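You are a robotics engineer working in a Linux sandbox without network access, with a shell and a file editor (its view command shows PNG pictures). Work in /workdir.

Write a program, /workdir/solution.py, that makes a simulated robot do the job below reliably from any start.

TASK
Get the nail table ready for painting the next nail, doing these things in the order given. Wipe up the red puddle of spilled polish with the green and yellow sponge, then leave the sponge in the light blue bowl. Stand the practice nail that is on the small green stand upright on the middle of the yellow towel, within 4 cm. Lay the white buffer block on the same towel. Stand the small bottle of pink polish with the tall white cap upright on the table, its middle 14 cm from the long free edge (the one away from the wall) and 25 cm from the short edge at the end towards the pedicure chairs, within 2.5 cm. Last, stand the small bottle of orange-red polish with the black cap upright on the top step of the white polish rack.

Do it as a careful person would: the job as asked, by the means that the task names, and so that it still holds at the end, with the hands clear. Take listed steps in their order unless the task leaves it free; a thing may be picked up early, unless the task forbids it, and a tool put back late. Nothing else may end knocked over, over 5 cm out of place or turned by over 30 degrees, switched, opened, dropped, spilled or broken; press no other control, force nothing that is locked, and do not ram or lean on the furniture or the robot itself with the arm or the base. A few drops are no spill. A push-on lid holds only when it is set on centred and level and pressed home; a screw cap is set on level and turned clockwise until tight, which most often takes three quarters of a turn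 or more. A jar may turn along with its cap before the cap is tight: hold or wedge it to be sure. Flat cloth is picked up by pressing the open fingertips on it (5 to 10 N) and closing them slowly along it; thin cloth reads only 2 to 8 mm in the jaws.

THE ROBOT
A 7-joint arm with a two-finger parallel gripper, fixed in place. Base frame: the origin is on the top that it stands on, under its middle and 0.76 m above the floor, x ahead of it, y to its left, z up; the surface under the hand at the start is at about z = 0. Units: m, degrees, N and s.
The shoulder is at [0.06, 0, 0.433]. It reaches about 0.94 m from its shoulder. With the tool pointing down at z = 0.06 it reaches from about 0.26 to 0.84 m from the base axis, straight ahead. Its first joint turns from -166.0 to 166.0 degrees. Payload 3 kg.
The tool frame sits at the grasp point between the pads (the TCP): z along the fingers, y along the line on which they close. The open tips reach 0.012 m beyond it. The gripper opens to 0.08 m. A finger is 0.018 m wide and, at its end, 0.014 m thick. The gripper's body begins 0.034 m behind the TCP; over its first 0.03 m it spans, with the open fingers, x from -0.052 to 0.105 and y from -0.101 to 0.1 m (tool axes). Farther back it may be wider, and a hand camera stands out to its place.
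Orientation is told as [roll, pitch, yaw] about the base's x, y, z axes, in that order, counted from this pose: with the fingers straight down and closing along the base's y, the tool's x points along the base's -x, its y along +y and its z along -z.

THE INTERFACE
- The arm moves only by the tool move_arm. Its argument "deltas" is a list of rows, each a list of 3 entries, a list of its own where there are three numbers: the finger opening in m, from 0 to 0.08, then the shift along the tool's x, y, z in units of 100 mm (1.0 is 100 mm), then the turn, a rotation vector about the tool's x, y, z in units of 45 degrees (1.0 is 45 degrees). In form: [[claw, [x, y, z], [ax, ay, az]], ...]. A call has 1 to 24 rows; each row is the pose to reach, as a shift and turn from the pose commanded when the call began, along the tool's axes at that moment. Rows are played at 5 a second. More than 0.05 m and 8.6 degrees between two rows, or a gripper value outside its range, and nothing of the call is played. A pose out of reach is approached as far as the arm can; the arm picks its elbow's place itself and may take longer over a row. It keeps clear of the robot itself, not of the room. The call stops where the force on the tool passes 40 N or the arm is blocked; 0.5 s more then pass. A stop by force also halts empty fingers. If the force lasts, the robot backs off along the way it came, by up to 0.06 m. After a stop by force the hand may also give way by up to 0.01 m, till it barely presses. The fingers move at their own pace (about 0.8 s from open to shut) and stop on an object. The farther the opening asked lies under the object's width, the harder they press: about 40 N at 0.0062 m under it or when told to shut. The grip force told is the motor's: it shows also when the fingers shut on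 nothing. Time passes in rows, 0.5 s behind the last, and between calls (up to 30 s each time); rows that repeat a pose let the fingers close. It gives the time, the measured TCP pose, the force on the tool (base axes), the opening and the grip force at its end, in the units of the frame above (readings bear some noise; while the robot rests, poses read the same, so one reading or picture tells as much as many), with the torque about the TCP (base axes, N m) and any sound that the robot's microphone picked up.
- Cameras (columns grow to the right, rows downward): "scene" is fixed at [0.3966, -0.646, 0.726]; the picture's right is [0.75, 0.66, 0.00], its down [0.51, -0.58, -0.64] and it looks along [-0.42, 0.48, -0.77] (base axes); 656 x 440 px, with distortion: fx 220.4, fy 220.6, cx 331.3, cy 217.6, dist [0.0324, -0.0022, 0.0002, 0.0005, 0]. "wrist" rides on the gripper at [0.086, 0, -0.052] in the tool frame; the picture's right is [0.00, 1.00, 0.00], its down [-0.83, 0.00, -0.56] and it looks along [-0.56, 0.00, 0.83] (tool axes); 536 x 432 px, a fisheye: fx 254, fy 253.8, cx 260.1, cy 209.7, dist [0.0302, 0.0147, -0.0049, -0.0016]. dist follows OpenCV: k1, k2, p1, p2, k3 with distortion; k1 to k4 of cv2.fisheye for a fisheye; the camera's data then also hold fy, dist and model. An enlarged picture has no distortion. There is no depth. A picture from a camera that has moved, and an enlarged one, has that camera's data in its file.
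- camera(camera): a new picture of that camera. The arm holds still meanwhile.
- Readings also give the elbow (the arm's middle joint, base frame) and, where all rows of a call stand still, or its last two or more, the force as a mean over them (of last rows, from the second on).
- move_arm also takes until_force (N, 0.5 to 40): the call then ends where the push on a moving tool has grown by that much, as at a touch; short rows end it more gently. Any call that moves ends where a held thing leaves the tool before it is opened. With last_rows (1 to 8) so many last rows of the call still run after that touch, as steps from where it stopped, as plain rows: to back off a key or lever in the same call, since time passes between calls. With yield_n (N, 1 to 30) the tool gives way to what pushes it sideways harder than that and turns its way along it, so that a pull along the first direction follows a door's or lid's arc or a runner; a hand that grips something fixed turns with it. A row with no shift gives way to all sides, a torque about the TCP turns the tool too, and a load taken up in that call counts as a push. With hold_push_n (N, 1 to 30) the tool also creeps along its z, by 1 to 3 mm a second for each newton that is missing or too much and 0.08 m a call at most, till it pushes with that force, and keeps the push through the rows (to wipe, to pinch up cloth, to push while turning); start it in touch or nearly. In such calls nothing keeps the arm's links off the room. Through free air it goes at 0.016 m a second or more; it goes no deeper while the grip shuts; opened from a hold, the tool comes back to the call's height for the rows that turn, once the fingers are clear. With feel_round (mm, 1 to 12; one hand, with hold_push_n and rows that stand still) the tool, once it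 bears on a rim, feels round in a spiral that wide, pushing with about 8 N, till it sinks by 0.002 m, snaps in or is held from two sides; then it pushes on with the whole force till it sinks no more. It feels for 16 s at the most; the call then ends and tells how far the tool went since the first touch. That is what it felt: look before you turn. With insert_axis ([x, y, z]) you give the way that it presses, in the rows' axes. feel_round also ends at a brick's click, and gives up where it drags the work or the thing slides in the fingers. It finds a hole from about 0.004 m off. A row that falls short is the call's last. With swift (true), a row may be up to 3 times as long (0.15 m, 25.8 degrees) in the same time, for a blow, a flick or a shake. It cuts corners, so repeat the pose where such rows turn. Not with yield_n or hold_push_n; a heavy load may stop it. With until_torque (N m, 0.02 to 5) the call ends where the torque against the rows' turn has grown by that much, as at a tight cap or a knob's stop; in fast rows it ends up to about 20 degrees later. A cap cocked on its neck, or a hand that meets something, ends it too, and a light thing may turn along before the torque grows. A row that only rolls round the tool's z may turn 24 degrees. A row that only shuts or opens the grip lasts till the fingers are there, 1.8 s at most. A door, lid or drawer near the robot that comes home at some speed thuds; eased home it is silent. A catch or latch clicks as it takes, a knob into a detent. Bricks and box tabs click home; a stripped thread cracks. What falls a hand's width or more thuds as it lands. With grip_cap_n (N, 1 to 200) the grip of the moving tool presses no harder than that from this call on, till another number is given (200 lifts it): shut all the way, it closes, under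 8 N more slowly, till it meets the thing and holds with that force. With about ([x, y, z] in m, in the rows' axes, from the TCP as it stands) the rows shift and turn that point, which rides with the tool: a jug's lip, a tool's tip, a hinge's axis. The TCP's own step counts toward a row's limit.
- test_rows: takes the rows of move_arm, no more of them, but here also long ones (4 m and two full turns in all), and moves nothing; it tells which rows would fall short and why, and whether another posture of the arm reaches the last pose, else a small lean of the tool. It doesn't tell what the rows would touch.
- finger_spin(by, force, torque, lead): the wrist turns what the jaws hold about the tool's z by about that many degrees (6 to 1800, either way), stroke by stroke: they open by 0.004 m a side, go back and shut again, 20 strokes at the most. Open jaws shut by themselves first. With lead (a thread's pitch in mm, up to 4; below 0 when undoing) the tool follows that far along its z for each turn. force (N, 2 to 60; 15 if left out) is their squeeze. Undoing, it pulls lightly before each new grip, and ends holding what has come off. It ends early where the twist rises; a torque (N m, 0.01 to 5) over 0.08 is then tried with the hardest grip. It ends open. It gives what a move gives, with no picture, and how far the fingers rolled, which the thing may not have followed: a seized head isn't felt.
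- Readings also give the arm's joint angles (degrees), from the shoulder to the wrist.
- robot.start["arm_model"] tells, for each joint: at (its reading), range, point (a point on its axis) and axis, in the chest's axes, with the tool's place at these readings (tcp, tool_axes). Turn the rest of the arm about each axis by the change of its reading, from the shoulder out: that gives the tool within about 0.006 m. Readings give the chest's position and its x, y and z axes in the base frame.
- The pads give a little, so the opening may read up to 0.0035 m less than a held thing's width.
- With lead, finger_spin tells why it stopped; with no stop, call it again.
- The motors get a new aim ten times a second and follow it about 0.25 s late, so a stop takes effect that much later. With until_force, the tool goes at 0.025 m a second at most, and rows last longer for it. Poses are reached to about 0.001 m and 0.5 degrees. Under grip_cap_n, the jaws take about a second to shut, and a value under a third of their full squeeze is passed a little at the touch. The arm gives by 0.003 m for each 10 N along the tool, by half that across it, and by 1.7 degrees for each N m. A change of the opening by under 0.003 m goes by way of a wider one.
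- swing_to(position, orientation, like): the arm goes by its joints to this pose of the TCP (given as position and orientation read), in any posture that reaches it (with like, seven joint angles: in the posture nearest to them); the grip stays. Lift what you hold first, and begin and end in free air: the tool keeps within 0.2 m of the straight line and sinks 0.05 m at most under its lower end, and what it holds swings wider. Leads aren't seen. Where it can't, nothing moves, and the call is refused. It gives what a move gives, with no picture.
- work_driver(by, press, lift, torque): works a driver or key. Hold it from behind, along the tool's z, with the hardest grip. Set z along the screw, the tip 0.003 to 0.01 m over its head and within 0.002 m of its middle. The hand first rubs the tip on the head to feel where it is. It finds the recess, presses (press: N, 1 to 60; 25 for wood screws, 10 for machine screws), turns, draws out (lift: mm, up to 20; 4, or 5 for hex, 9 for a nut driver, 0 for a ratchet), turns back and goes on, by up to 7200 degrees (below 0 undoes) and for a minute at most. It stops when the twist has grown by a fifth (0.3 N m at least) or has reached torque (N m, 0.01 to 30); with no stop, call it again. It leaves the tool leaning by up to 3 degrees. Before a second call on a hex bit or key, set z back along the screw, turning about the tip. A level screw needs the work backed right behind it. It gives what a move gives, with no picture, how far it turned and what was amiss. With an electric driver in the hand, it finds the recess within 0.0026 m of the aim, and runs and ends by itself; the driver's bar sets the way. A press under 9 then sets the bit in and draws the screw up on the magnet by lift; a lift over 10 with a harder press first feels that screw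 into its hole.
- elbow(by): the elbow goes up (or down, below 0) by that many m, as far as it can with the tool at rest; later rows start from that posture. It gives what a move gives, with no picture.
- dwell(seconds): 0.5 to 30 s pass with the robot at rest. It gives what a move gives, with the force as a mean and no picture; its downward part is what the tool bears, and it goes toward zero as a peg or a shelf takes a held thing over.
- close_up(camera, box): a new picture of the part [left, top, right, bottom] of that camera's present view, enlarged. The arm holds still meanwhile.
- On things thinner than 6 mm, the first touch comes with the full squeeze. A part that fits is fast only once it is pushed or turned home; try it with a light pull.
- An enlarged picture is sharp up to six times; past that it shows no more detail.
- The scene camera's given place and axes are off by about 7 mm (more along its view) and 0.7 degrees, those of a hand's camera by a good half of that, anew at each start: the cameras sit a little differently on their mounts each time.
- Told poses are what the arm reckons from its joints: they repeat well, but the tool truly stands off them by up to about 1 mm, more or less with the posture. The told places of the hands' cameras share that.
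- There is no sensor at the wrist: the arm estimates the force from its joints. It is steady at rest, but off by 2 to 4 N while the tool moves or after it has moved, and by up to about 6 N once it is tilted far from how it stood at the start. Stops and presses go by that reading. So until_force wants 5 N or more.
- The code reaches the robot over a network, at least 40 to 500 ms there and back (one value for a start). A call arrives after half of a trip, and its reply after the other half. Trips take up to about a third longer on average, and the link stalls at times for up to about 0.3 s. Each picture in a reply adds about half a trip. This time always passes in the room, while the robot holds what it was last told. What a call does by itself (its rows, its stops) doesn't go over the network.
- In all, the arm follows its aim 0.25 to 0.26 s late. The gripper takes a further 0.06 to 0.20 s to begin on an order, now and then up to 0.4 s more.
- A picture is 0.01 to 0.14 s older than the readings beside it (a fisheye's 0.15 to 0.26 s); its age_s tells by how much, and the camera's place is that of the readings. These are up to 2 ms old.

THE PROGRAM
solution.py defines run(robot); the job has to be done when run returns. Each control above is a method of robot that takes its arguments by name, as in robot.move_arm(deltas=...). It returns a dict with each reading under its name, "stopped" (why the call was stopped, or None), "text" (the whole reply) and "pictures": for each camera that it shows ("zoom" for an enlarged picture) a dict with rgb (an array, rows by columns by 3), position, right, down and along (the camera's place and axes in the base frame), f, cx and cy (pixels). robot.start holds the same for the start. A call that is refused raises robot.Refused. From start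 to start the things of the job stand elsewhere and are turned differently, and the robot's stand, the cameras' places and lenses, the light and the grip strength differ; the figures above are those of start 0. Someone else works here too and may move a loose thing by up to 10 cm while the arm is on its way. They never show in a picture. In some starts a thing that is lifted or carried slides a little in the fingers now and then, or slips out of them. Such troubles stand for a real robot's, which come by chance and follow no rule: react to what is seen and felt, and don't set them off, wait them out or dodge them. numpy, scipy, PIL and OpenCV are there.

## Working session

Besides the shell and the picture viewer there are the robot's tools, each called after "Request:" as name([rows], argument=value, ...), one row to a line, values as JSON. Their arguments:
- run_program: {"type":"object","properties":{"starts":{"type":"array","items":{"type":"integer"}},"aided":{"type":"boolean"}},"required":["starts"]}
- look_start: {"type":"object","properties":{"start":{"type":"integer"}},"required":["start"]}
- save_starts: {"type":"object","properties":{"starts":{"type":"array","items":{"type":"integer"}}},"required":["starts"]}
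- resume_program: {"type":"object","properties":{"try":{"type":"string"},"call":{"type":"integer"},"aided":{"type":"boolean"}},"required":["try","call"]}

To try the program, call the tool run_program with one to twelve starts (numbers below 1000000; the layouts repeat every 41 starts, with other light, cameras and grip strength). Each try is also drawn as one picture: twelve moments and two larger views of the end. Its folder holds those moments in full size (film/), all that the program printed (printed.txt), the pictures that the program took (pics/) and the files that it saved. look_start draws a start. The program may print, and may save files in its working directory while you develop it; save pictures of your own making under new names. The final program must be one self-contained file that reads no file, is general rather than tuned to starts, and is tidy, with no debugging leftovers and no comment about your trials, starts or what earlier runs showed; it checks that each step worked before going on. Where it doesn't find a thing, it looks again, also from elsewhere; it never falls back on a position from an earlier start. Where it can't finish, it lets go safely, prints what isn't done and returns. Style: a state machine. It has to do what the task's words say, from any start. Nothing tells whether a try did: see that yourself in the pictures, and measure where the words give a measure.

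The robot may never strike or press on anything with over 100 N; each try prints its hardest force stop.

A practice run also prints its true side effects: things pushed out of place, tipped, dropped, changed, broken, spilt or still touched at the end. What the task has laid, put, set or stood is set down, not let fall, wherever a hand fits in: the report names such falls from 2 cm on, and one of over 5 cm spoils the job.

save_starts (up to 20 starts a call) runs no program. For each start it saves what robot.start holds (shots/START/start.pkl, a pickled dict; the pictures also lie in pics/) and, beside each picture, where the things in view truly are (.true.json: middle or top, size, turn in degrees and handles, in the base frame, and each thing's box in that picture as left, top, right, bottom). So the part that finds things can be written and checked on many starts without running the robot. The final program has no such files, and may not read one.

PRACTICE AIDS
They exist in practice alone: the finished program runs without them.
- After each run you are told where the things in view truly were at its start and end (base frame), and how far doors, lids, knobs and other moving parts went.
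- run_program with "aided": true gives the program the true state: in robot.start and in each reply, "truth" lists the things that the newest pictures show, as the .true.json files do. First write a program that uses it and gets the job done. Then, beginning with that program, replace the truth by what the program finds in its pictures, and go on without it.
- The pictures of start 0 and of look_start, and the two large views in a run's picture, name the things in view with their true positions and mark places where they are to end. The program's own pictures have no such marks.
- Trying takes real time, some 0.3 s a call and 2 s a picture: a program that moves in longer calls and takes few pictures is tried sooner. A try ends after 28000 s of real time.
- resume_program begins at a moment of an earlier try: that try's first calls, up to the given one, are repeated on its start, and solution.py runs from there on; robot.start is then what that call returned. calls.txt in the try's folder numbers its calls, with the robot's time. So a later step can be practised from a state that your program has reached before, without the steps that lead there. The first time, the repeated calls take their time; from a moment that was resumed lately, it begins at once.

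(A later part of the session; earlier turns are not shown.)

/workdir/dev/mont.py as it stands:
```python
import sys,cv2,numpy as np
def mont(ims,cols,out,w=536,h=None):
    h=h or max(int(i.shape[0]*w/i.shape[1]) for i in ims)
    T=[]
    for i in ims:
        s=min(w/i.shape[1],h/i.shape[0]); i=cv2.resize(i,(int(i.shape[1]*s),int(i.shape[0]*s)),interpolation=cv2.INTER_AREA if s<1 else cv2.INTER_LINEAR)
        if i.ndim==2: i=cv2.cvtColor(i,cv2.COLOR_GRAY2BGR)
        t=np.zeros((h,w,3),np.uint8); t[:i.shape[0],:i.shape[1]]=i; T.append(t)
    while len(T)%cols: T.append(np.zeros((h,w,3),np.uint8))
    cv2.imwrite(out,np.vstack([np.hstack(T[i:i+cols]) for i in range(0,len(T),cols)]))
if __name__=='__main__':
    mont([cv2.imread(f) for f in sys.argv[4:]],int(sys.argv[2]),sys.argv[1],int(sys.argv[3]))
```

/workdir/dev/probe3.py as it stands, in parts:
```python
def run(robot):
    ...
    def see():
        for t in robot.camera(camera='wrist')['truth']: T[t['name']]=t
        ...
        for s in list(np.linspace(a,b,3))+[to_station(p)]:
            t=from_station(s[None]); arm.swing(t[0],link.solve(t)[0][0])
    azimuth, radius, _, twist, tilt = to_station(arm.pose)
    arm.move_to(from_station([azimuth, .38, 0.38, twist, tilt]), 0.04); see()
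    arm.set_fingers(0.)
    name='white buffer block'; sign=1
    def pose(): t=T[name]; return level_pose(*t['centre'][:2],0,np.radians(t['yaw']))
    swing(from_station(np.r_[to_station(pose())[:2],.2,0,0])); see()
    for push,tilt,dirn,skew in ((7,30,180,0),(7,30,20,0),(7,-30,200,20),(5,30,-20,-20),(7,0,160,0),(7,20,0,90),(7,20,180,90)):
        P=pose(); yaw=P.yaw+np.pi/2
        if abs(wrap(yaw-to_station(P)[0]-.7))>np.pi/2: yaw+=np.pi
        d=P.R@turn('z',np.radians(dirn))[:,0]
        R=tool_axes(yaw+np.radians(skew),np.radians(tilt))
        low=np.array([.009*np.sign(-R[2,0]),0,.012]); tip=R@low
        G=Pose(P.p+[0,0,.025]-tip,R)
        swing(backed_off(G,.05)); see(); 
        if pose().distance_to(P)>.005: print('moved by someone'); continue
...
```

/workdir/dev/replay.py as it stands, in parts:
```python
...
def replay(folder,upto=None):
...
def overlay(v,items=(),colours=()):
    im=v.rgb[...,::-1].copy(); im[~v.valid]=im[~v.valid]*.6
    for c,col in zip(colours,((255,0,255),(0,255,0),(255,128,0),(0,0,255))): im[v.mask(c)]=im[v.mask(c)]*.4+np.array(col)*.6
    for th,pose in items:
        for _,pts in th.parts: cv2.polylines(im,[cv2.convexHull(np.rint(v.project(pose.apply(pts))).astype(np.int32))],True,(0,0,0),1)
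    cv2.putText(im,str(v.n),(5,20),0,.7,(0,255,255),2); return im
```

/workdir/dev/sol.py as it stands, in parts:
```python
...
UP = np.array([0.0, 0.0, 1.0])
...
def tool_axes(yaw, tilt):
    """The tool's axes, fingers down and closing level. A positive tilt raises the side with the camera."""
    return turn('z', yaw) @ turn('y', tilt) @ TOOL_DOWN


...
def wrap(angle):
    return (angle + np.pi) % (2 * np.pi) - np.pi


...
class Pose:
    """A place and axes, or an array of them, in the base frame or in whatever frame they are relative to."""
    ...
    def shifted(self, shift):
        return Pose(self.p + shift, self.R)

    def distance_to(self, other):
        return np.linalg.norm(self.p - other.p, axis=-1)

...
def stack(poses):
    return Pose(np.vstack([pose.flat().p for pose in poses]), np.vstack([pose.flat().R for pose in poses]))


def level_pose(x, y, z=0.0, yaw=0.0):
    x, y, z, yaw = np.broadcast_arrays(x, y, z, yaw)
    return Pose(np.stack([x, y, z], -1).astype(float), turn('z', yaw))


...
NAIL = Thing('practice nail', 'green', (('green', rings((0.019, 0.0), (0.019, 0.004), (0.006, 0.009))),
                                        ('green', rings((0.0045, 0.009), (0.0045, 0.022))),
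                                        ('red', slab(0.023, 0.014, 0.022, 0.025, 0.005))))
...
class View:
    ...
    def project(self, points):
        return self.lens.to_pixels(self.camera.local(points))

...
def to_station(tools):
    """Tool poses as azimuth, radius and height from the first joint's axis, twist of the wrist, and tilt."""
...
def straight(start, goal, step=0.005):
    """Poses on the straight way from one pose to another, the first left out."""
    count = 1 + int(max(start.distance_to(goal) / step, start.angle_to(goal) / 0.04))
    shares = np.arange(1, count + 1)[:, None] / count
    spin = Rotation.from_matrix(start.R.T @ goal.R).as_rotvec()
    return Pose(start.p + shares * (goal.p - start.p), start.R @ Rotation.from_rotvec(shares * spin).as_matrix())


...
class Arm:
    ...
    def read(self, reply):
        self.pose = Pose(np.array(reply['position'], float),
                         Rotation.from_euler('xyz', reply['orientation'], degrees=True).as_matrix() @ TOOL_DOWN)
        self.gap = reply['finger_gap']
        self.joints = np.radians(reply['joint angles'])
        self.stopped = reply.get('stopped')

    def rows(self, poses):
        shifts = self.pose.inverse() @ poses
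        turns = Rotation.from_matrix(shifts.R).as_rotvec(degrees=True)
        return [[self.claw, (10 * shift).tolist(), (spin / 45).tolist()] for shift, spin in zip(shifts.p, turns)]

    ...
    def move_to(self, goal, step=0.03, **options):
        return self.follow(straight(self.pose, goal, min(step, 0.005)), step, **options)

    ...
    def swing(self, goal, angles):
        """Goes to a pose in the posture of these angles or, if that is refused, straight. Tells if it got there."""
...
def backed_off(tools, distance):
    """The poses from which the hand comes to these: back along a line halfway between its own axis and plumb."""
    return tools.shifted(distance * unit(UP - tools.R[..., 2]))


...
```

View /workdir/dev/m.png

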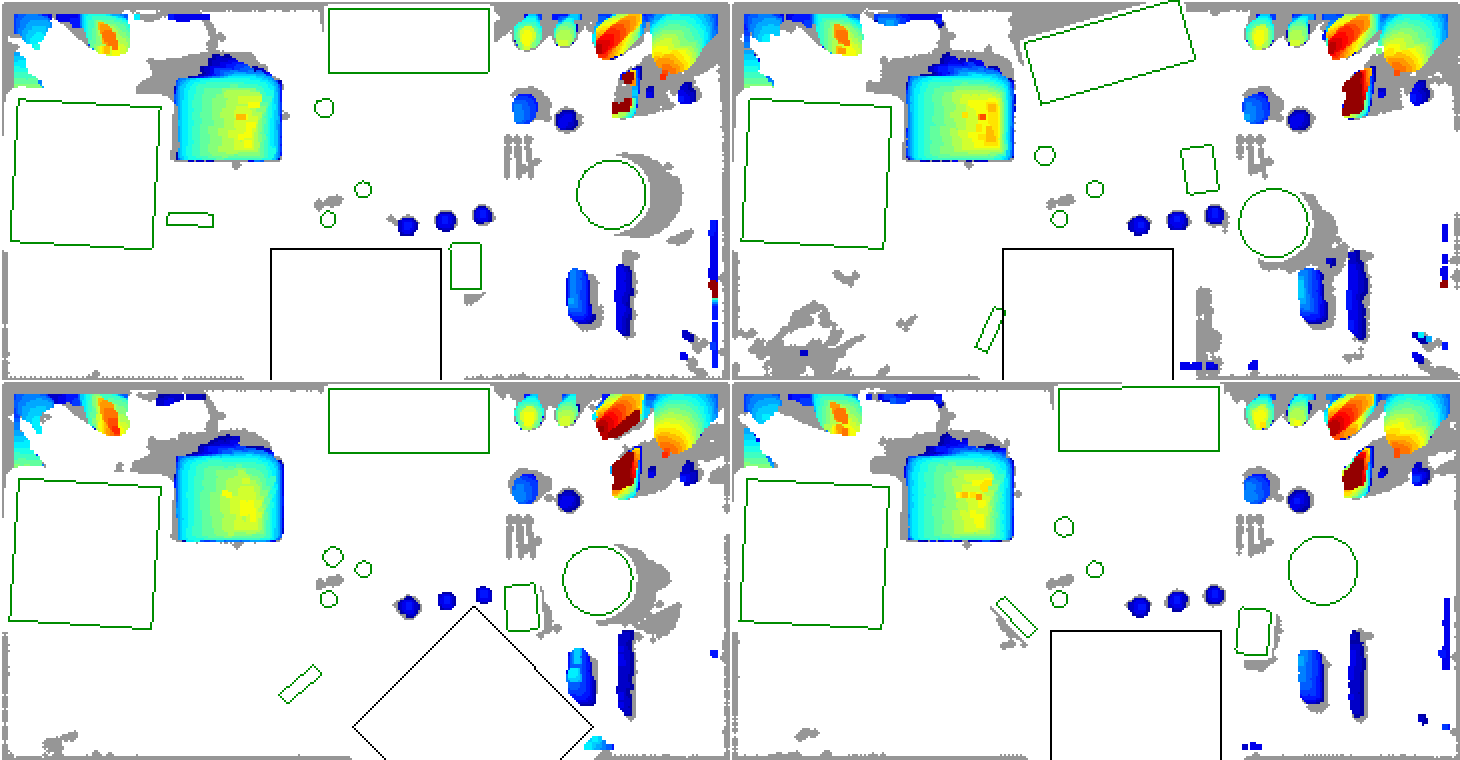

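```bash
cd /workdir; cat > dev/x.py <<'EOF'
from replay import *
job=replay('runs/022_start74',111); ims=[]
for v in job.seen:
    if v.n in (81,83,96):
        P=level_pose(.408,.005,0,np.radians(-69)); c=v.project(P.p+[0,0,.02]).astype(int)
        for im in (v.rgb[...,::-1],overlay(v,[(NAIL,P)],('reddish','red'))): ims.append(cv2.resize(im[max(c[1]-70,0):c[1]+70,c[0]-70:c[0]+70],None,fx=3,fy=3))
mont(ims,6,'dev/m1.png',250)
EOF
python dev/x.py
```

```text
REACH: the practice nail is seen at a new place each time
end: call 112: move_arm vs move_arm
```

View /workdir/dev/m1.png

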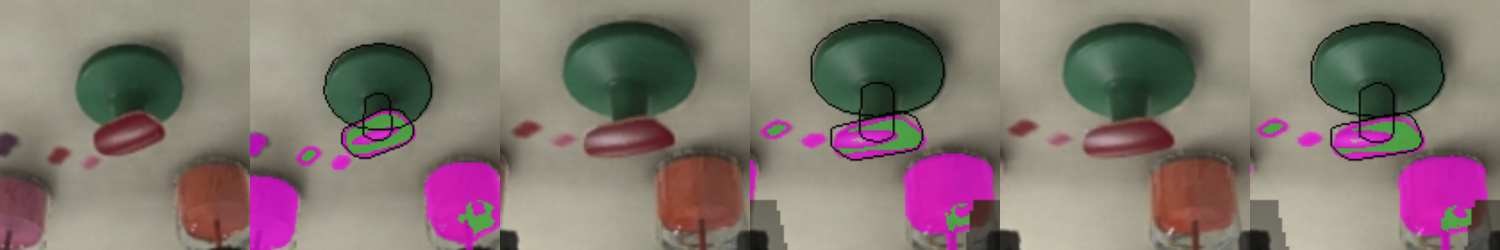

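```bash
cd /workdir; python - <<'EOF'
s=open('dev/probe3.py').read()
s=s[:s.index("    for push,tilt")]+'''    for push,tilt,off,skew in ((4,35,.009,20),(4,-35,.009,0),(0,35,.026,20),(0,-35,.02,0),(0,35,.02,0),(0,-35,.026,-20),(4,35,.009,0),(4,-25,.009,20)):
        P=pose(); yaw=P.yaw+np.pi/2
        if abs(wrap(yaw-to_station(P)[0]-.7))>np.pi/2: yaw+=np.pi
        d=np.array([np.cos(yaw),np.sin(yaw),0])
        R=tool_axes(yaw+np.radians(skew),np.radians(tilt)); lean=-R[:,2]*[1,1,0]
        if d@lean<0: d=-d
        low=np.array([.009*np.sign(R[2,0])*-1,0,.012]); tip=R@low
        G=Pose(P.p+[0,0,.025]-off*d-tip,R)
        swing(backed_off(G,.05)); see(); 
        if pose().distance_to(P)>.005: print('moved by someone'); continue
        arm.move_to(G.shifted(.012*UP),.01); arm.move_to(G.shifted(-.012*UP),.003,until_force=5); z0=arm.pose.p.copy(); st=bool(arm.stopped)
        way=stack([arm.pose]*4+[straight(arm.pose,arm.pose.shifted(.06*d),.007)])
        r=robot.move_arm(deltas=arm.rows(way),until_force=12,**({'hold_push_n':push} if push else {})); arm.read(r)
        print(push,tilt,off,skew,st,'sunk',z0-G.p,'tool',arm.pose.p-z0,'F',r['ft_force'],(r['stopped'] or '')[:70])
        arm.move_to(backed_off(arm.pose,.05),.02); see()
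        print('    thing',pose().p-P.p,'dyaw',np.degrees(wrap(pose().yaw-P.yaw)).round(),T[name].get('tilt'),T[name]['centre'])
'''
open('dev/probe3.py','w').write(s)
EOF
cat dev/sol.py dev/probe3.py > solution.py
```

```text
(no output)
```

Request:
run_program(starts=[6], aided=true)

```text
start 6: the program ran to its end; ended at 159 s after 88 calls; force stops 0; side effects: sponge was laid on the spill, not wiped over it; picture: runs/023_start6/film.png
truly, at the start (base frame, m): sponge middle [0.323, 0.018, 0.016]; soak bowl middle [0.24, -0.21, 0.028], turned 0.0 degrees; practice nail on the green stand middle [0.324, 0.297, 0.013], turned 57.0 degrees; yellow hand towel middle [0.287, 0.782, 0.003], its own corners [[0.133, 0.632, 0.003], [0.415, 0.627, 0.003], [0.431, 0.914, 0.003], [0.148, 0.92, 0.003]], 100% lying open; white buffer block middle [0.172, 0.462, 0.013], turned -75.0 degrees; pink polish middle [0.2, 0.3, 0.025], turned -90.0 degrees; nail table top [0.255, 0.225, 0.0], turned 0.0 degrees; coral polish middle [0.26, 0.23, 0.025], turned -70.0 degrees; top step of the polish rack top [0.568, 0.174, 0.061], turned -17.0 degrees; lilac polish brush cap middle [0.534, 0.054, 0.104], turned -116.0 degrees; yellow polish brush cap middle [0.55, 0.107, 0.104], turned -96.0 degrees; teal polish brush cap middle [0.565, 0.159, 0.104], turned -111.0 degrees; lilac polish middle [0.534, 0.054, 0.087], turned -116.0 degrees; plum polish brush cap middle [0.471, 0.068, 0.054], turned -107.0 degrees; yellow polish middle [0.55, 0.107, 0.087], turned -96.0 degrees; navy polish brush cap middle [0.49, 0.13, 0.054], turned -98.0 degrees
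truly, at the end (base frame, m): sponge middle [0.323, 0.018, 0.016]; soak bowl middle [0.24, -0.21, 0.028], turned 0.0 degrees; practice nail on the green stand middle [0.324, 0.297, 0.013], turned 57.0 degrees; yellow hand towel middle [0.287, 0.782, 0.003], its own corners [[0.133, 0.632, 0.003], [0.415, 0.627, 0.003], [0.431, 0.914, 0.003], [0.148, 0.92, 0.003]], 100% lying open; white buffer block middle [0.163, 0.474, 0.013], turned -74.0 degrees; pink polish middle [0.2, 0.3, 0.025], turned -90.0 degrees; nail table top [0.255, 0.225, 0.0], turned 0.0 degrees; coral polish middle [0.26, 0.23, 0.025], turned -70.0 degrees; pink polish brush cap middle [0.2, 0.3, 0.042], turned -90.0 degrees; nail lamp middle [0.4, 0.5, 0.049], turned 0.0 degrees; coral polish brush cap middle [0.26, 0.23, 0.042], turned -70.0 degrees; practice nail on the gold stand middle [0.185, 0.14, 0.013], turned 0.0 degrees; practice nail on the grey stand middle [0.197, 0.065, 0.013], turned 0.0 degrees; black polish brush cap middle [0.545, 0.317, 0.054], turned -104.0 degrees; black polish middle [0.545, 0.317, 0.037], turned -104.0 degrees; white polish brush cap middle [0.527, 0.254, 0.054], turned -100.0 degrees
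truly, parts that move: nail lamp key slides from 0 (shut) to 2 (open) mm: -0 at the start, -0 to -0 on the way, -0 at the end
4 35 0.009 20 True sunk [-0.     0.001  0.   ] tool [-0.009 -0.002  0.   ] F [1.1, 0.8, 1.7] stopped in row 7: the force on the tool changed by as much as was aske
    thing [-0.012 -0.002  0.   ] dyaw 0.0 0 [0.16, 0.46, 0.013]
4 -35 0.009 0 True sunk [ 0.001 -0.     0.   ] tool [0.003 0.002 0.   ] F [-3.8, 0.1, 0.0] stopped in row 7: the force on the tool changed by as much as was aske
    thing [0.006 0.002 0.   ] dyaw 0.0 0 [0.166, 0.462, 0.013]
0 35 0.026 20 False sunk [ 0.001 -0.    -0.012] tool [-0.058 -0.016 -0.   ] F [1.4, -0.4, -0.1] 
    thing [-0.058 -0.01   0.   ] dyaw -2.0 0 [0.108, 0.452, 0.013]
0 -35 0.02 0 False sunk [ 0.     0.001 -0.012] tool [0.058 0.013 0.001] F [-3.1, 1.6, 1.7] 
    thing [0.059 0.013 0.   ] dyaw 0.0 0 [0.167, 0.465, 0.013]
0 35 0.02 0 False sunk [-0.     0.    -0.012] tool [-0.059 -0.013  0.   ] F [2.4, -0.2, 0.6] 
    thing [-0.06  -0.013  0.   ] dyaw 0.0 0 [0.107, 0.452, 0.013]
0 -35 0.026 -20 False sunk [-0.    -0.    -0.012] tool [0.059 0.014 0.001] F [-3.3, 0.9, 3.2] 
    thing [0.056 0.019 0.   ] dyaw 3.0 0 [0.163, 0.471, 0.013]
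4 35 0.009 0 True sunk [0. 0. 0.] tool [-0.012 -0.002 -0.   ] F [0.9, 0.3, -0.1] stopped in row 8: the force on the tool changed by as much as was aske
    thing [-0.015 -0.003  0.   ] dyaw 0.0 0 [0.148, 0.468, 0.013]
4 -25 0.009 20 True sunk [ 0.    -0.     0.001] tool [ 0.012  0.005 -0.   ] F [-1.3, 2.4, -0.4] stopped in row 8: the force on the tool changed by as much as was aske
    thing [0.015 0.006 0.   ] dyaw 0.0 0 [0.163, 0.474, 0.013]
```

```bash
cd /workdir; wc -l src/*.py; cat dev/build.sh; cat dev/ed.py
```

```text
  210 src/a_head.py
  305 src/b_view.py
  149 src/c_table.py
  148 src/d_arm.py
  178 src/e_plan.py
  102 src/f_scene.py
  586 src/g_job.py
 1678 total
#!/bin/bash
# usage: build.sh [dbg]
cd /workdir; cat src/*.py > dev/sol.py
if [ "$1" = dbg ]; then cat dev/sol.py dev/rec.py > solution.py; elif [ "$1" = final ]; then cp dev/sol.py solution.py; fi
def sub(f,a,b,n=1):
    f='/workdir/src/'+f if '/' not in f else f
    s=open(f).read(); assert s.count(a)>=1,(f,a[:80]); open(f,'w').write(s.replace(a,b) if n==0 else s.replace(a,b,n))
def between(f,a,b,new):
    """replace from the start of a up to (not including) b; b=None -> to the end"""
    f='/workdir/src/'+f if '/' not in f else f
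    s=open(f).read(); i=s.index(a); j=len(s) if b is None else s.index(b,i+1); open(f,'w').write(s[:i]+new+s[j:])
```

```bash
cd /workdir; cat src/a_head.py src/b_view.py
```

```text
"""Gets the nail table ready for painting the next nail.

The hand camera surveys the table, is calibrated on the paint spots of its top, and gives a height map of what
stands there. Things are found by fitting coloured models to the pictures. Grips, set-down poses and paths are
planned against the height map. A state machine (class Job) takes the steps in order and checks each of them.

Units are metres, newtons and radians unless a name or a comment says degrees.
"""
import itertools
import time
from dataclasses import dataclass
from enum import Enum, auto

import cv2
import numpy as np
from scipy import ndimage
from scipy.optimize import minimize
from scipy.spatial import cKDTree
from scipy.spatial.transform import Rotation

UP = np.array([0.0, 0.0, 1.0])
TOOL_DOWN = np.diag([-1.0, 1.0, -1.0])
OPEN = 0.08
YAWS = np.radians(np.arange(0, 360, 10))


class Trouble(Exception):
    """A step did not go as planned."""


# ---------------------------------------------------------------------------------------------------- geometry

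def turn(axis, angle):
    """The rotation by an angle, or one for each of many angles, about 'x', 'y' or 'z'."""
    return Rotation.from_rotvec(np.multiply.outer(angle, np.eye(3)['xyz'.index(axis)])).as_matrix()


def tool_axes(yaw, tilt):
    """The tool's axes, fingers down and closing level. A positive tilt raises the side with the camera."""
    return turn('z', yaw) @ turn('y', tilt) @ TOOL_DOWN


def unit(vector):
    return vector / np.linalg.norm(vector, axis=-1, keepdims=True)


def wrap(angle):
    return (angle + np.pi) % (2 * np.pi) - np.pi


@dataclass
class Pose:
    """A place and axes, or an array of them, in the base frame or in whatever frame they are relative to."""
    p: np.ndarray
    R: np.ndarray

    def __matmul__(self, other):
        return Pose(self.p + (self.R @ other.p[..., None])[..., 0], self.R @ other.R)

    def __getitem__(self, index):
        return Pose(self.p[index], self.R[index])

    def __len__(self):
        return len(self.p)

    def flat(self):
        return Pose(self.p.reshape(-1, 3), self.R.reshape(-1, 3, 3))

    def inverse(self):
        return Pose(-(self.p[..., None, :] @ self.R)[..., 0, :], self.R.swapaxes(-1, -2))

    def apply(self, points):
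        return np.asarray(points) @ self.R.swapaxes(-1, -2) + (self.p if self.p.ndim == 1 else self.p[..., None, :])

    def local(self, points):
        return (np.asarray(points) - self.p) @ self.R

    def shifted(self, shift):
        return Pose(self.p + shift, self.R)

    def distance_to(self, other):
        return np.linalg.norm(self.p - other.p, axis=-1)

    def angle_to(self, other):
        return np.arccos(np.clip(((self.R * other.R).sum((-1, -2)) - 1) / 2, -1, 1))

    @property
    def yaw(self):
        return np.arctan2(-self.R[..., 0, 1], self.R[..., 1, 1])

    @property
    def is_upright(self):
        return self.R[2, 2] > 0.9


def stack(poses):
    return Pose(np.vstack([pose.flat().p for pose in poses]), np.vstack([pose.flat().R for pose in poses]))


def level_pose(x, y, z=0.0, yaw=0.0):
    x, y, z, yaw = np.broadcast_arrays(x, y, z, yaw)
    return Pose(np.stack([x, y, z], -1).astype(float), turn('z', yaw))


def box_corners(low, high):
    return np.array(list(itertools.product(*zip(low, high))), float)


def box_surface(low, high, spacing):
    ticks = [np.linspace(a, b, int(np.ceil((b - a) / spacing)) + 1) for a, b in zip(low, high)]
    points = np.stack(np.meshgrid(*ticks), -1).reshape(-1, 3)
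    return points[(np.isclose(points, low) | np.isclose(points, high)).any(1)]


def box_distance(points, low, high):
    beyond = np.maximum(np.subtract(low, points), np.subtract(points, high))
    return np.linalg.norm(np.maximum(beyond, 0), axis=-1) + np.minimum(beyond.max(-1), 0)


def rings(*sections):
    """Points on a body of revolution with these (radius, height) sections."""
    angles = np.linspace(0, 2 * np.pi, 20, endpoint=False)
    return np.vstack([np.c_[r * np.cos(angles), r * np.sin(angles), np.full(20, z)] for r, z in sections])


def slab(length, width, bottom, top, corner=0.001):
    """Points on an upright box with rounded corners."""
    points = rings((corner, bottom), (corner, top))
    points[:, :2] += np.sign(points[:, :2] + 1e-9) * [length / 2 - corner, width / 2 - corner]
    return points


# ------------------------------------------------------------------------------------- shapes of robot and things

HAND_BOXES = (((-0.019, -0.101, -0.050), (0.019, 0.101, -0.034)),       # body, in the tool frame
              ((-0.026, -0.103, -0.080), (0.026, 0.103, -0.050)),
              ((-0.032, -0.103, -0.125), (0.032, 0.103, -0.080)),
              ((-0.053, -0.018, -0.085), (-0.026, 0.018, -0.046)),      # box on its back
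              ((-0.036, -0.090, -0.155), (0.036, 0.0, -0.125)))         # handle on the wrist
CAMERA_BOXES = (((0.074, -0.015, -0.085), (0.108, 0.015, -0.046)),
                ((0.030, -0.008, -0.095), (0.076, 0.008, -0.070)))
PLATE = ((-0.2, -0.125, 0.075), (0.14, 0.215, 0.1))                     # that the arm stands on, in the base frame
STAND_BOXES = (PLATE,
               ((-0.12, -0.088, 0.1), (0.115, 0.088, 0.5)),             # the arm's foot and the berth that it wants
               ((-0.12, -0.055, 0.1), (0.15, 0.055, 0.5)),
               ((-0.19, 0.125, 0.1), (-0.11, 0.205, 1.5)),              # the pole
               ((-0.1, -0.1, 0.0), (0.1, 0.1, 0.075)))                  # under the plate
BASE = Pose(np.zeros(3), np.eye(3))


def finger_boxes(gap):
    right = (((-0.009, gap / 2, -0.008), (0.009, gap / 2 + 0.014, 0.012)),
             ((-0.010, gap / 2 + 0.004, -0.018), (0.010, gap / 2 + 0.020, -0.008)),
             ((-0.011, gap / 2 + 0.004, -0.034), (0.011, gap / 2 + 0.027, -0.018)))
    return right + tuple(((a[0], -b[1], a[2]), (b[0], -a[1], b[2])) for a, b in right)


@dataclass(frozen=True, eq=False, repr=False)
class Thing:
    """A thing's shape in its own frame (z up from its foot): convex parts, each with its colour class or None."""
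    name: str
    main_colour: str
    parts: tuple
    is_round: bool = False
    fallen: 'Thing' = None              # how it looks on its side, if it can be stood up again

    @property
    def points(self):
        return np.vstack([points for _, points in self.parts])

    @property
    def size(self):
        return np.ptp(self.points, axis=0)

    @property
    def bulk(self):
        """Closely spaced points on its outside."""
        return self.points if self.is_round else box_surface(self.points.min(0), self.points.max(0), 0.016)


def polish_bottle(name, polish, cap):
    """A white cap's side mirrors the table's tint as long as it stands."""
    def parts(cap_side):
        return ((None, rings((BOTTLE_RADIUS, 0.0), (BOTTLE_RADIUS, 0.034))),
                (polish, rings((0.0145, 0.003), (0.0145, 0.026))),
                (cap_side, rings((0.0105, 0.040), (0.0105, 0.050), (0.0085, BOTTLE_HEIGHT))),
                (cap, rings((0.0085, BOTTLE_HEIGHT))))

    return Thing(name, polish, parts(None if cap == 'white' else cap), True, Thing(name, polish, parts(cap), True))


TABLE_DEPTH, TABLE_LENGTH = 0.75, 1.45
BOTTLE_RADIUS, BOTTLE_HEIGHT = 0.016, 0.076
TOP_STEP, TOWEL_TOP, BOWL_SEAT = 0.061, 0.005, 0.021                    # heights at which things come to rest
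RACK_BOXES = (((-0.090, -0.16, 0.0), (0.036, 0.16, 0.011)),             # from under the middle of its top step
              ((-0.090, -0.16, 0.0), (-0.086, 0.16, 0.018)),
              ((-0.029, -0.16, 0.0), (0.032, 0.16, 0.063)),
              ((0.032, -0.16, 0.0), (0.036, 0.16, 0.088)))
RACK = Thing('polish rack', 'white', tuple(('white', box_surface(low, high, 0.065)) for low, high in RACK_BOXES))
TOWEL = Thing('towel', 'yellow', (('yellow', box_surface((-0.142, -0.142, 0.0), (0.142, 0.142, 0.004), 0.03)),))
SPONGE = Thing('sponge', 'green', (('yellow', slab(0.092, 0.063, 0.0, 0.024, 0.008)),
                                   ('green', slab(0.092, 0.063, 0.024, 0.031, 0.008))))
BOWL = Thing('bowl', 'blue', (('blue', rings((0.035, 0.0), (0.057, 0.022), (0.069, 0.056))),), True)
NAIL = Thing('practice nail', 'green', (('green', rings((0.019, 0.0), (0.019, 0.004), (0.006, 0.009))),
                                        ('green', rings((0.0045, 0.009), (0.0045, 0.022))),
                                        ('red', slab(0.023, 0.014, 0.022, 0.025, 0.005))))
BUFFER = Thing('buffer block', 'white', ((None, slab(0.09, 0.025, 0.0, 0.025)),
                                         ('white', slab(0.09, 0.025, 0.022, 0.025))))
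PINK = polish_bottle('pink polish', 'pink', 'white')
CORAL = polish_bottle('orange-red polish', 'orange', 'black')

# ---------------------------------------------------------------------------------------------------- pictures

def within(value, low, high):
    return (value > low) & (value < high)


# Colour classes by redness a, yellowness b and brightness v: logarithms, counted from the bare table top.
COLOURS = {
    'table': lambda a, b, v: within(a, -0.035, 0.045) & within(b, -0.045, 0.075) & (v > -1.0),
    'white': lambda a, b, v: within(a, -0.068, 0.02) & within(b, -0.165, -0.058) & (v > -0.85),
    'wall': lambda a, b, v: within(a, -0.135, -0.072) & within(b, -0.25, -0.14) & (v > -0.9),
    'floor': lambda a, b, v: within(a, 0.11, 0.25) & within(b, 0.1, 0.32) & (v > -1.0),
    'yellow': lambda a, b, v: within(a, -0.02, 0.2) & (b > 0.17) & (b > 2 * a) & (v > -1.2),
    'green': lambda a, b, v: (a < -0.2) & within(b, -0.17, 0.25) & (v < -0.25),
    'blue': lambda a, b, v: within(a, -0.3, -0.115) & within(b, -0.32, -0.12) & (v > -0.8),
    'pink': lambda a, b, v: (a > 0.24) & within(b, -0.2, 0.03),
    'orange': lambda a, b, v: within(a, 0.28, 0.8) & (b > 0.38 * a) & (v > -1.3),
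    'red': lambda a, b, v: (a > 0.5) & within(b, 0.1 * a, 0.55 * a),
    'reddish': lambda a, b, v: a > 0.14,
    'black': lambda a, b, v: (abs(a) < 0.2) & (v < -0.85),
}


def log_colours(rgb):
    r, g, b = np.log(cv2.GaussianBlur(rgb.astype(np.float32), (0, 0), 0.8) + 4).transpose(2, 0, 1)
    return r - g, (r + g) / 2 - b, (r + g + b) / 3


class Lens:
    """The hand camera: its fisheye, how it sits off its told place, and the table's tint as it shows it."""
    RIM = 1.08

    def __init__(self, picture):
        self.f = np.array([picture['f'], picture.get('fy', picture['f'])])
        self.centre = np.array([picture['cx'], picture['cy']])
        self.dist = np.r_[picture['dist'][::-1], 1.0]
        self.shape = picture['rgb'].shape[:2]
        self.rays = self.to_rays(np.dstack(np.meshgrid(np.arange(self.shape[1]), np.arange(self.shape[0]))))
        self.error = np.zeros(6)
        self.tint = None

    def to_rays(self, pixels):
        flat = (pixels - self.centre) / self.f
        radius = np.linalg.norm(flat, axis=-1, keepdims=True) + 1e-9
        angle = radius
        for _ in range(6):
            angle = radius / np.polyval(self.dist, angle ** 2)
        return np.concatenate([flat / radius * np.sin(angle), np.cos(angle)], -1)

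    def to_pixels(self, points):
        radius = np.hypot(points[..., 0], points[..., 1]) + 1e-9
        angle = np.minimum(np.arctan2(radius, points[..., 2]), 1.4)
        return points[..., :2] * (angle * np.polyval(self.dist, angle ** 2) / radius)[..., None] * self.f + self.centre

    def correction(self, error=None):
        error = self.error if error is None else error
        return Pose(error[:3], Rotation.from_rotvec(error[3:]).as_matrix())

    def calibrate(self, views):
        """Finds the mounting error that makes the views agree on where the table's paint spots are."""
        spots = [view.spot_rays() for view in views]
        owner = np.repeat(np.arange(len(views)), [len(rays) for rays in spots])
        stiffness = np.repeat([0.004, 0.007], 3) ** -2.0

        def on_table(error):
            cameras = [view.told @ self.correction(error) for view in views]
            return np.vstack([meet_level(c.p, rays @ c.R.T, 0.0)[:, :2] for c, rays in zip(cameras, spots)])

        for spread in np.geomspace(0.012, 0.0015, 30):
            places = on_table(self.error)
            slopes = np.dstack([(on_table(self.error + step) - places) / 1e-4 for step in 1e-4 * np.eye(6)])
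            pairs = cKDTree(places).query_pairs(3 * spread, output_type='ndarray')
            i, j = pairs[owner[pairs[:, 0]] != owner[pairs[:, 1]]].T
            gaps, slopes = places[i] - places[j], slopes[i] - slopes[j]
            weights = np.exp(-0.5 * (gaps ** 2).sum(1) / spread ** 2) / spread ** 2 / len(views)
            self.error = self.error - np.linalg.solve(
                np.einsum('n,nai,naj->ij', weights, slopes, slopes) + np.diag(stiffness),
                np.einsum('n,nai,na->i', weights, slopes, gaps) + stiffness * self.error)

    def find_tint(self, views):
        """The table's tint is the commonest one among the bright things seen ahead of the robot."""
        tints = []
        for view in views:
            ground = view.ground()
            near = view.valid & (np.hypot(ground[..., 0], ground[..., 1]) < 0.55) & (ground[..., 0] > 0)
            near &= view.v > np.median(view.v[near]) - 0.3
            tints.append(np.c_[view.a[near], view.b[near]])
        tints = np.vstack(tints)
        counts, a, b = np.histogram2d(*tints.T, np.arange(-0.5, 0.7, 0.01))
        i, j = np.unravel_index(ndimage.gaussian_filter(counts, 1.5).argmax(), counts.shape)
        self.tint = np.median(tints[(abs(tints - [a[i], b[j]]) < 0.04).all(1)], axis=0)


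def meet_level(origin, rays, height):
    """Where rays meet a level plane; those that don't point down end far away."""
    return origin + rays * ((height - origin[2]) / np.minimum(rays[..., 2:], -0.02))


class View:
    """One picture of the hand camera. Screens are the (frame, box) pairs that stand in the way, like the hand."""

    def __init__(self, picture, lens, screens):
        self.lens = lens
        axes = np.array([picture['right'], picture['down'], picture['along']]).T
        self.told = Pose(np.array(picture['position'], float), Rotation.from_matrix(axes).as_matrix())
        self.green = np.ascontiguousarray(picture['rgb'][..., 1])
        self.a, self.b, self.v = log_colours(picture['rgb'])
        self.valid = (lens.rays[..., 2] > np.cos(Lens.RIM)) & ~self.hidden_by(screens)
        self.exposure = None
        self.masks = {}

    @property
    def camera(self):
        return self.told @ self.lens.correction()

    def hidden_by(self, screens):
        hidden = np.zeros(self.lens.rays[::2, ::2].shape[:2], bool)
        for frame, (low, high) in screens:
            camera = frame.inverse() @ self.camera
            rays = self.lens.rays[::2, ::2] @ camera.R.T + 1e-9
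            near, far = (np.subtract(low, 0.003) - camera.p) / rays, (np.add(high, 0.003) - camera.p) / rays
            hidden |= np.minimum(near, far).max(-1).clip(0) < np.maximum(near, far).min(-1)
        return cv2.resize(hidden.astype(np.uint8), self.lens.shape[::-1], interpolation=cv2.INTER_NEAREST) > 0

    def project(self, points):
        return self.lens.to_pixels(self.camera.local(points))

    def ground(self, height=0.0):
        """For each pixel, where it meets the level plane at this height."""
        camera = self.camera
        return meet_level(camera.p, self.lens.rays @ camera.R.T, height)

    def sample(self, image, points):
        """The image's values where these points show; zero outside the picture."""
        pixels = np.rint(self.project(points)).astype(np.int32) + 1
        padded = np.pad(image, 1)
        return padded[pixels[..., 1].clip(0, padded.shape[0] - 1), pixels[..., 0].clip(0, padded.shape[1] - 1)]

    def mask(self, colour):
        if colour not in self.masks:
            a, b = self.a - self.lens.tint[0], self.b - self.lens.tint[1]
            if self.exposure is None:
                plain = self.valid & (abs(a - 0.03) < 0.08) & within(b, -0.14, 0.4)
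                self.exposure = np.percentile(self.v[plain if plain.any() else self.valid], 60)
            self.masks[colour] = COLOURS[colour](a, b, self.v - self.exposure) & self.valid
        return self.masks[colour]

    def blobs(self, colour, least=12):
        """The connected patches of a colour, each as its pixels' rows and columns."""
        mask = cv2.morphologyEx(self.mask(colour).astype(np.uint8), cv2.MORPH_OPEN, np.ones((2, 2), np.uint8))
        labels, _ = ndimage.label(mask)
        return [patch for patch in ndimage.value_indices(labels, ignore_value=0).values() if len(patch[0]) >= least]

    def spot_rays(self):
        """Rays, in the camera's axes, to small dark spots on a plain ground."""
        sharp = cv2.GaussianBlur(self.green.astype(np.float32), (0, 0), 0.8)
        depth = np.log(cv2.medianBlur(self.green, 13) + 5.0) - np.log(sharp + 5)
        _, _, stats, _ = cv2.connectedComponentsWithStats((depth > 0.09).astype(np.uint8))
        valid, spots = np.pad(self.valid, 4), []
        for x, y, width, height, area in stats[1:]:
            if area < 3 or max(width, height) > 14 or not valid[y:y + height + 8, x:x + width + 8].all():
                continue
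            patch = depth[y - 4:y + height + 4, x - 4:x + width + 4]
            if abs(np.r_[patch[0], patch[-1], patch[:, 0], patch[:, -1]]).max() < 0.07:
                row, column = ndimage.center_of_mass(np.maximum(patch - 0.3 * patch.max(), 0))
                spots.append((x - 4 + column, y - 4 + row))
        return self.lens.to_rays(np.reshape(spots, (-1, 2)))


# ---------------------------------------------------------------------------------------------- finding things

class Outline:
    """Compares a thing's drawn parts with the colours of one view, in a window round a first guess."""

    def __init__(self, view, thing, guess, slack=0.02):
        self.thing = thing if guess.is_upright else thing.fallen
        self.lens, self.camera = view.lens, view.camera
        points = guess.apply(thing.points)
        pixels = view.project(points)
        margin = 4 + slack * self.lens.f[0] / np.linalg.norm(points.mean(0) - self.camera.p)
        size = np.array(self.lens.shape[::-1])
        self.origin = (pixels.min(0) - margin).clip(0, size - 2).astype(int)
        end = (pixels.max(0) + margin).clip(self.origin + 2, size).astype(int)
        window = np.s_[self.origin[1]:end[1], self.origin[0]:end[0]]
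        self.in_sight = view.sample(view.valid, points).mean()
        self.valid = view.valid[window]
        self.seen = {colour: view.mask(colour)[window] for colour, _ in self.thing.parts if colour}
        self.bare = (view.mask('table') | view.mask('wall'))[window]
        self.loss = 0.4 * self.valid + 0.6 * self.bare
        self.gain = {colour: cv2.GaussianBlur(np.where(seen, 1, -self.loss).astype(np.float32), (0, 0), 1.0)
                     for colour, seen in self.seen.items()}
        self.gain[None] = 0.5 * self.gain[thing.main_colour].clip(0)
        self.area = sum(cover.sum() for cover in self.draw(guess).values()) + 1.0

    def draw(self, pose):
        """How much of each pixel each colour covers; later parts hide earlier ones."""
        in_camera = self.camera.inverse() @ pose
        covers = {colour: np.zeros(self.valid.shape, np.uint8) for colour, _ in self.thing.parts}
        for colour, points in self.thing.parts:
            pixels = self.lens.to_pixels(in_camera.apply(points)) - self.origin
            hull = cv2.convexHull(np.rint(pixels * 16).astype(np.int32))
            for other, cover in covers.items():
                cv2.fillConvexPoly(cover, hull, 255 * (other == colour), cv2.LINE_AA, 4)
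        return {colour: cover / np.float32(255) for colour, cover in covers.items()}

    def fitness(self, pose):
        return sum(np.vdot(cover, self.gain[colour]) for colour, cover in self.draw(pose).items()) / self.area

    def likeness(self, pose):
        """The overlap, from 0 to 1, of the drawn parts with their colours, marked down for colour round them."""
        covers, hits, misses = self.draw(pose), 0, 0
        outside = sum(covers.values()) < 0.5
        for colour, seen in self.seen.items():
            drawn = covers[colour] > 0.5
            reach = 3 + 2 * int(0.25 * np.sqrt(drawn.sum()))
            near = cv2.dilate(drawn.astype(np.uint8), np.ones((reach, reach), np.uint8)) > 0
            hits += (drawn & seen).sum()
            misses += self.loss[drawn & ~seen].sum() + (near & seen & outside).sum()
        return hits / (hits + misses + 1)

    def see_through(self, pose):
        """The share of the coloured parts through which bare table or wall shows."""
        drawn = sum(cover for colour, cover in self.draw(pose).items() if colour) > 0.9
        return (drawn & self.bare).sum() / (drawn.sum() + 1)


def best_pose(outlines, pose_of, steps):
    """The pose, of those that pose_of makes from some numbers near zero, that fits the outlines best."""
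    def misfit(x):
        pose = pose_of(x * steps)
        return -sum(outline.fitness(pose) for outline in outlines)

    x = np.zeros(len(steps))
    for size in (1.0, 0.4):
        simplex = x + size * np.vstack([np.zeros(len(steps)), np.eye(len(steps))])
        x = minimize(misfit, x, method='Nelder-Mead',
                     options={'initial_simplex': simplex, 'xatol': 0.04, 'fatol': 1.0, 'maxfev': 40 * len(steps)}).x
    return pose_of(x * steps)


def outlines_of(thing, pose, views, slack):
    outlines = [Outline(view, thing, pose, slack) for view in views]
    least = max([0.1] + [outline.in_sight / 2 for outline in outlines])
    return [outline for outline in outlines if outline.in_sight > least]


def nail_yaw(foot, views):
    """The way that the red nail points on its round stand."""
    spread = np.zeros((2, 2))
    for view in views:
        points = (view.ground(foot[2] + NAIL.size[2])[view.mask('reddish')] - foot)[:, :2]
        points = points[np.linalg.norm(points, axis=1) < 0.019]
        if len(points) > 20:
            spread += len(points) * np.cov(points.T)
    return np.arctan2(2 * spread[0, 1], spread[0, 0] - spread[1, 1]) / 2


def refine(thing, guess, views):
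    """Slides and turns a guess on its level till it fits the views."""
    step = max(0.004, 0.04 * thing.size.max())
    outlines = sorted(outlines_of(thing, guess, views, 5 * step), key=lambda o: -o.in_sight * o.likeness(guess))[:3]
    if guess.is_upright and (thing.is_round or thing is NAIL):
        pose = best_pose(outlines, lambda x: guess.shifted(np.r_[x, 0]), np.array([step, step]))
        return level_pose(*pose.p, nail_yaw(pose.p, views)) if thing is NAIL else pose
    return best_pose(outlines, lambda x: Pose(guess.p + np.r_[x[:2], 0], turn('z', x[2]) @ guess.R),
                     np.array([step, step, 0.12]))


def agreement(thing, pose, views):
    """The likeness in the better half of the views that have the pose in sight, less what shows through."""
    outlines = outlines_of(thing, pose, views, 0.01)
    if not outlines:
        return 0.0
    scores = sorted((outline.likeness(pose) for outline in outlines), reverse=True)
    return np.mean(scores[:len(scores) // 2 + 1]) - np.mean([outline.see_through(pose) for outline in outlines])


def guesses(thing, view):
    """First guesses at a standing thing's pose, from the patches of its main colour that are about its size."""
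    points = np.vstack([points for colour, points in thing.parts if colour == thing.main_colour])
    middle, size = (points.min(0) + points.max(0)) / 2, np.ptp(points, axis=0)
    length, width = max(size[:2]), min(size[:2])
    ground = view.ground(middle[2])[..., :2]
    for patch in view.blobs(thing.main_colour):
        (x, y), sides, angle = cv2.minAreaRect(ground[patch].astype(np.float32))
        if 0.6 * length < max(sides) < 1.3 * length + 1.5 * size[2] and min(sides) > 0.35 * width:
            yaw = np.radians(angle + 90 * ((sides[1] > sides[0]) != (size[1] > size[0])))
            for half in (0, np.pi) if abs(middle[0]) > 0.01 else (0,):
                yield level_pose(x, y, 0.0, yaw + half) @ level_pose(-middle[0], -middle[1])


def find(thing, views, candidates, may_have_fallen):
    """The pose near one of the candidates that fits the views best, and how well they agree with it."""
    def score(pose):
        return agreement(thing, pose, views)

    leaders = []
    for guess in sorted(candidates, key=score, reverse=True):
        if len(leaders) < 4 and all(guess.distance_to(other) > 0.02 for other in leaders):
            leaders.append(refine(thing, guess, views))
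    if may_have_fallen and thing.fallen:
        on_side = level_pose(0, 0, BOTTLE_RADIUS, YAWS[::2]) @ Pose(np.array([-0.015, 0, 0]), turn('y', np.pi / 2))
        leaders += [refine(thing, max(on_side.shifted(pose.p), key=score), views) for pose in leaders]
    return max(((pose, score(pose)) for pose in leaders), key=lambda found: found[1], default=(None, 0.0))
```

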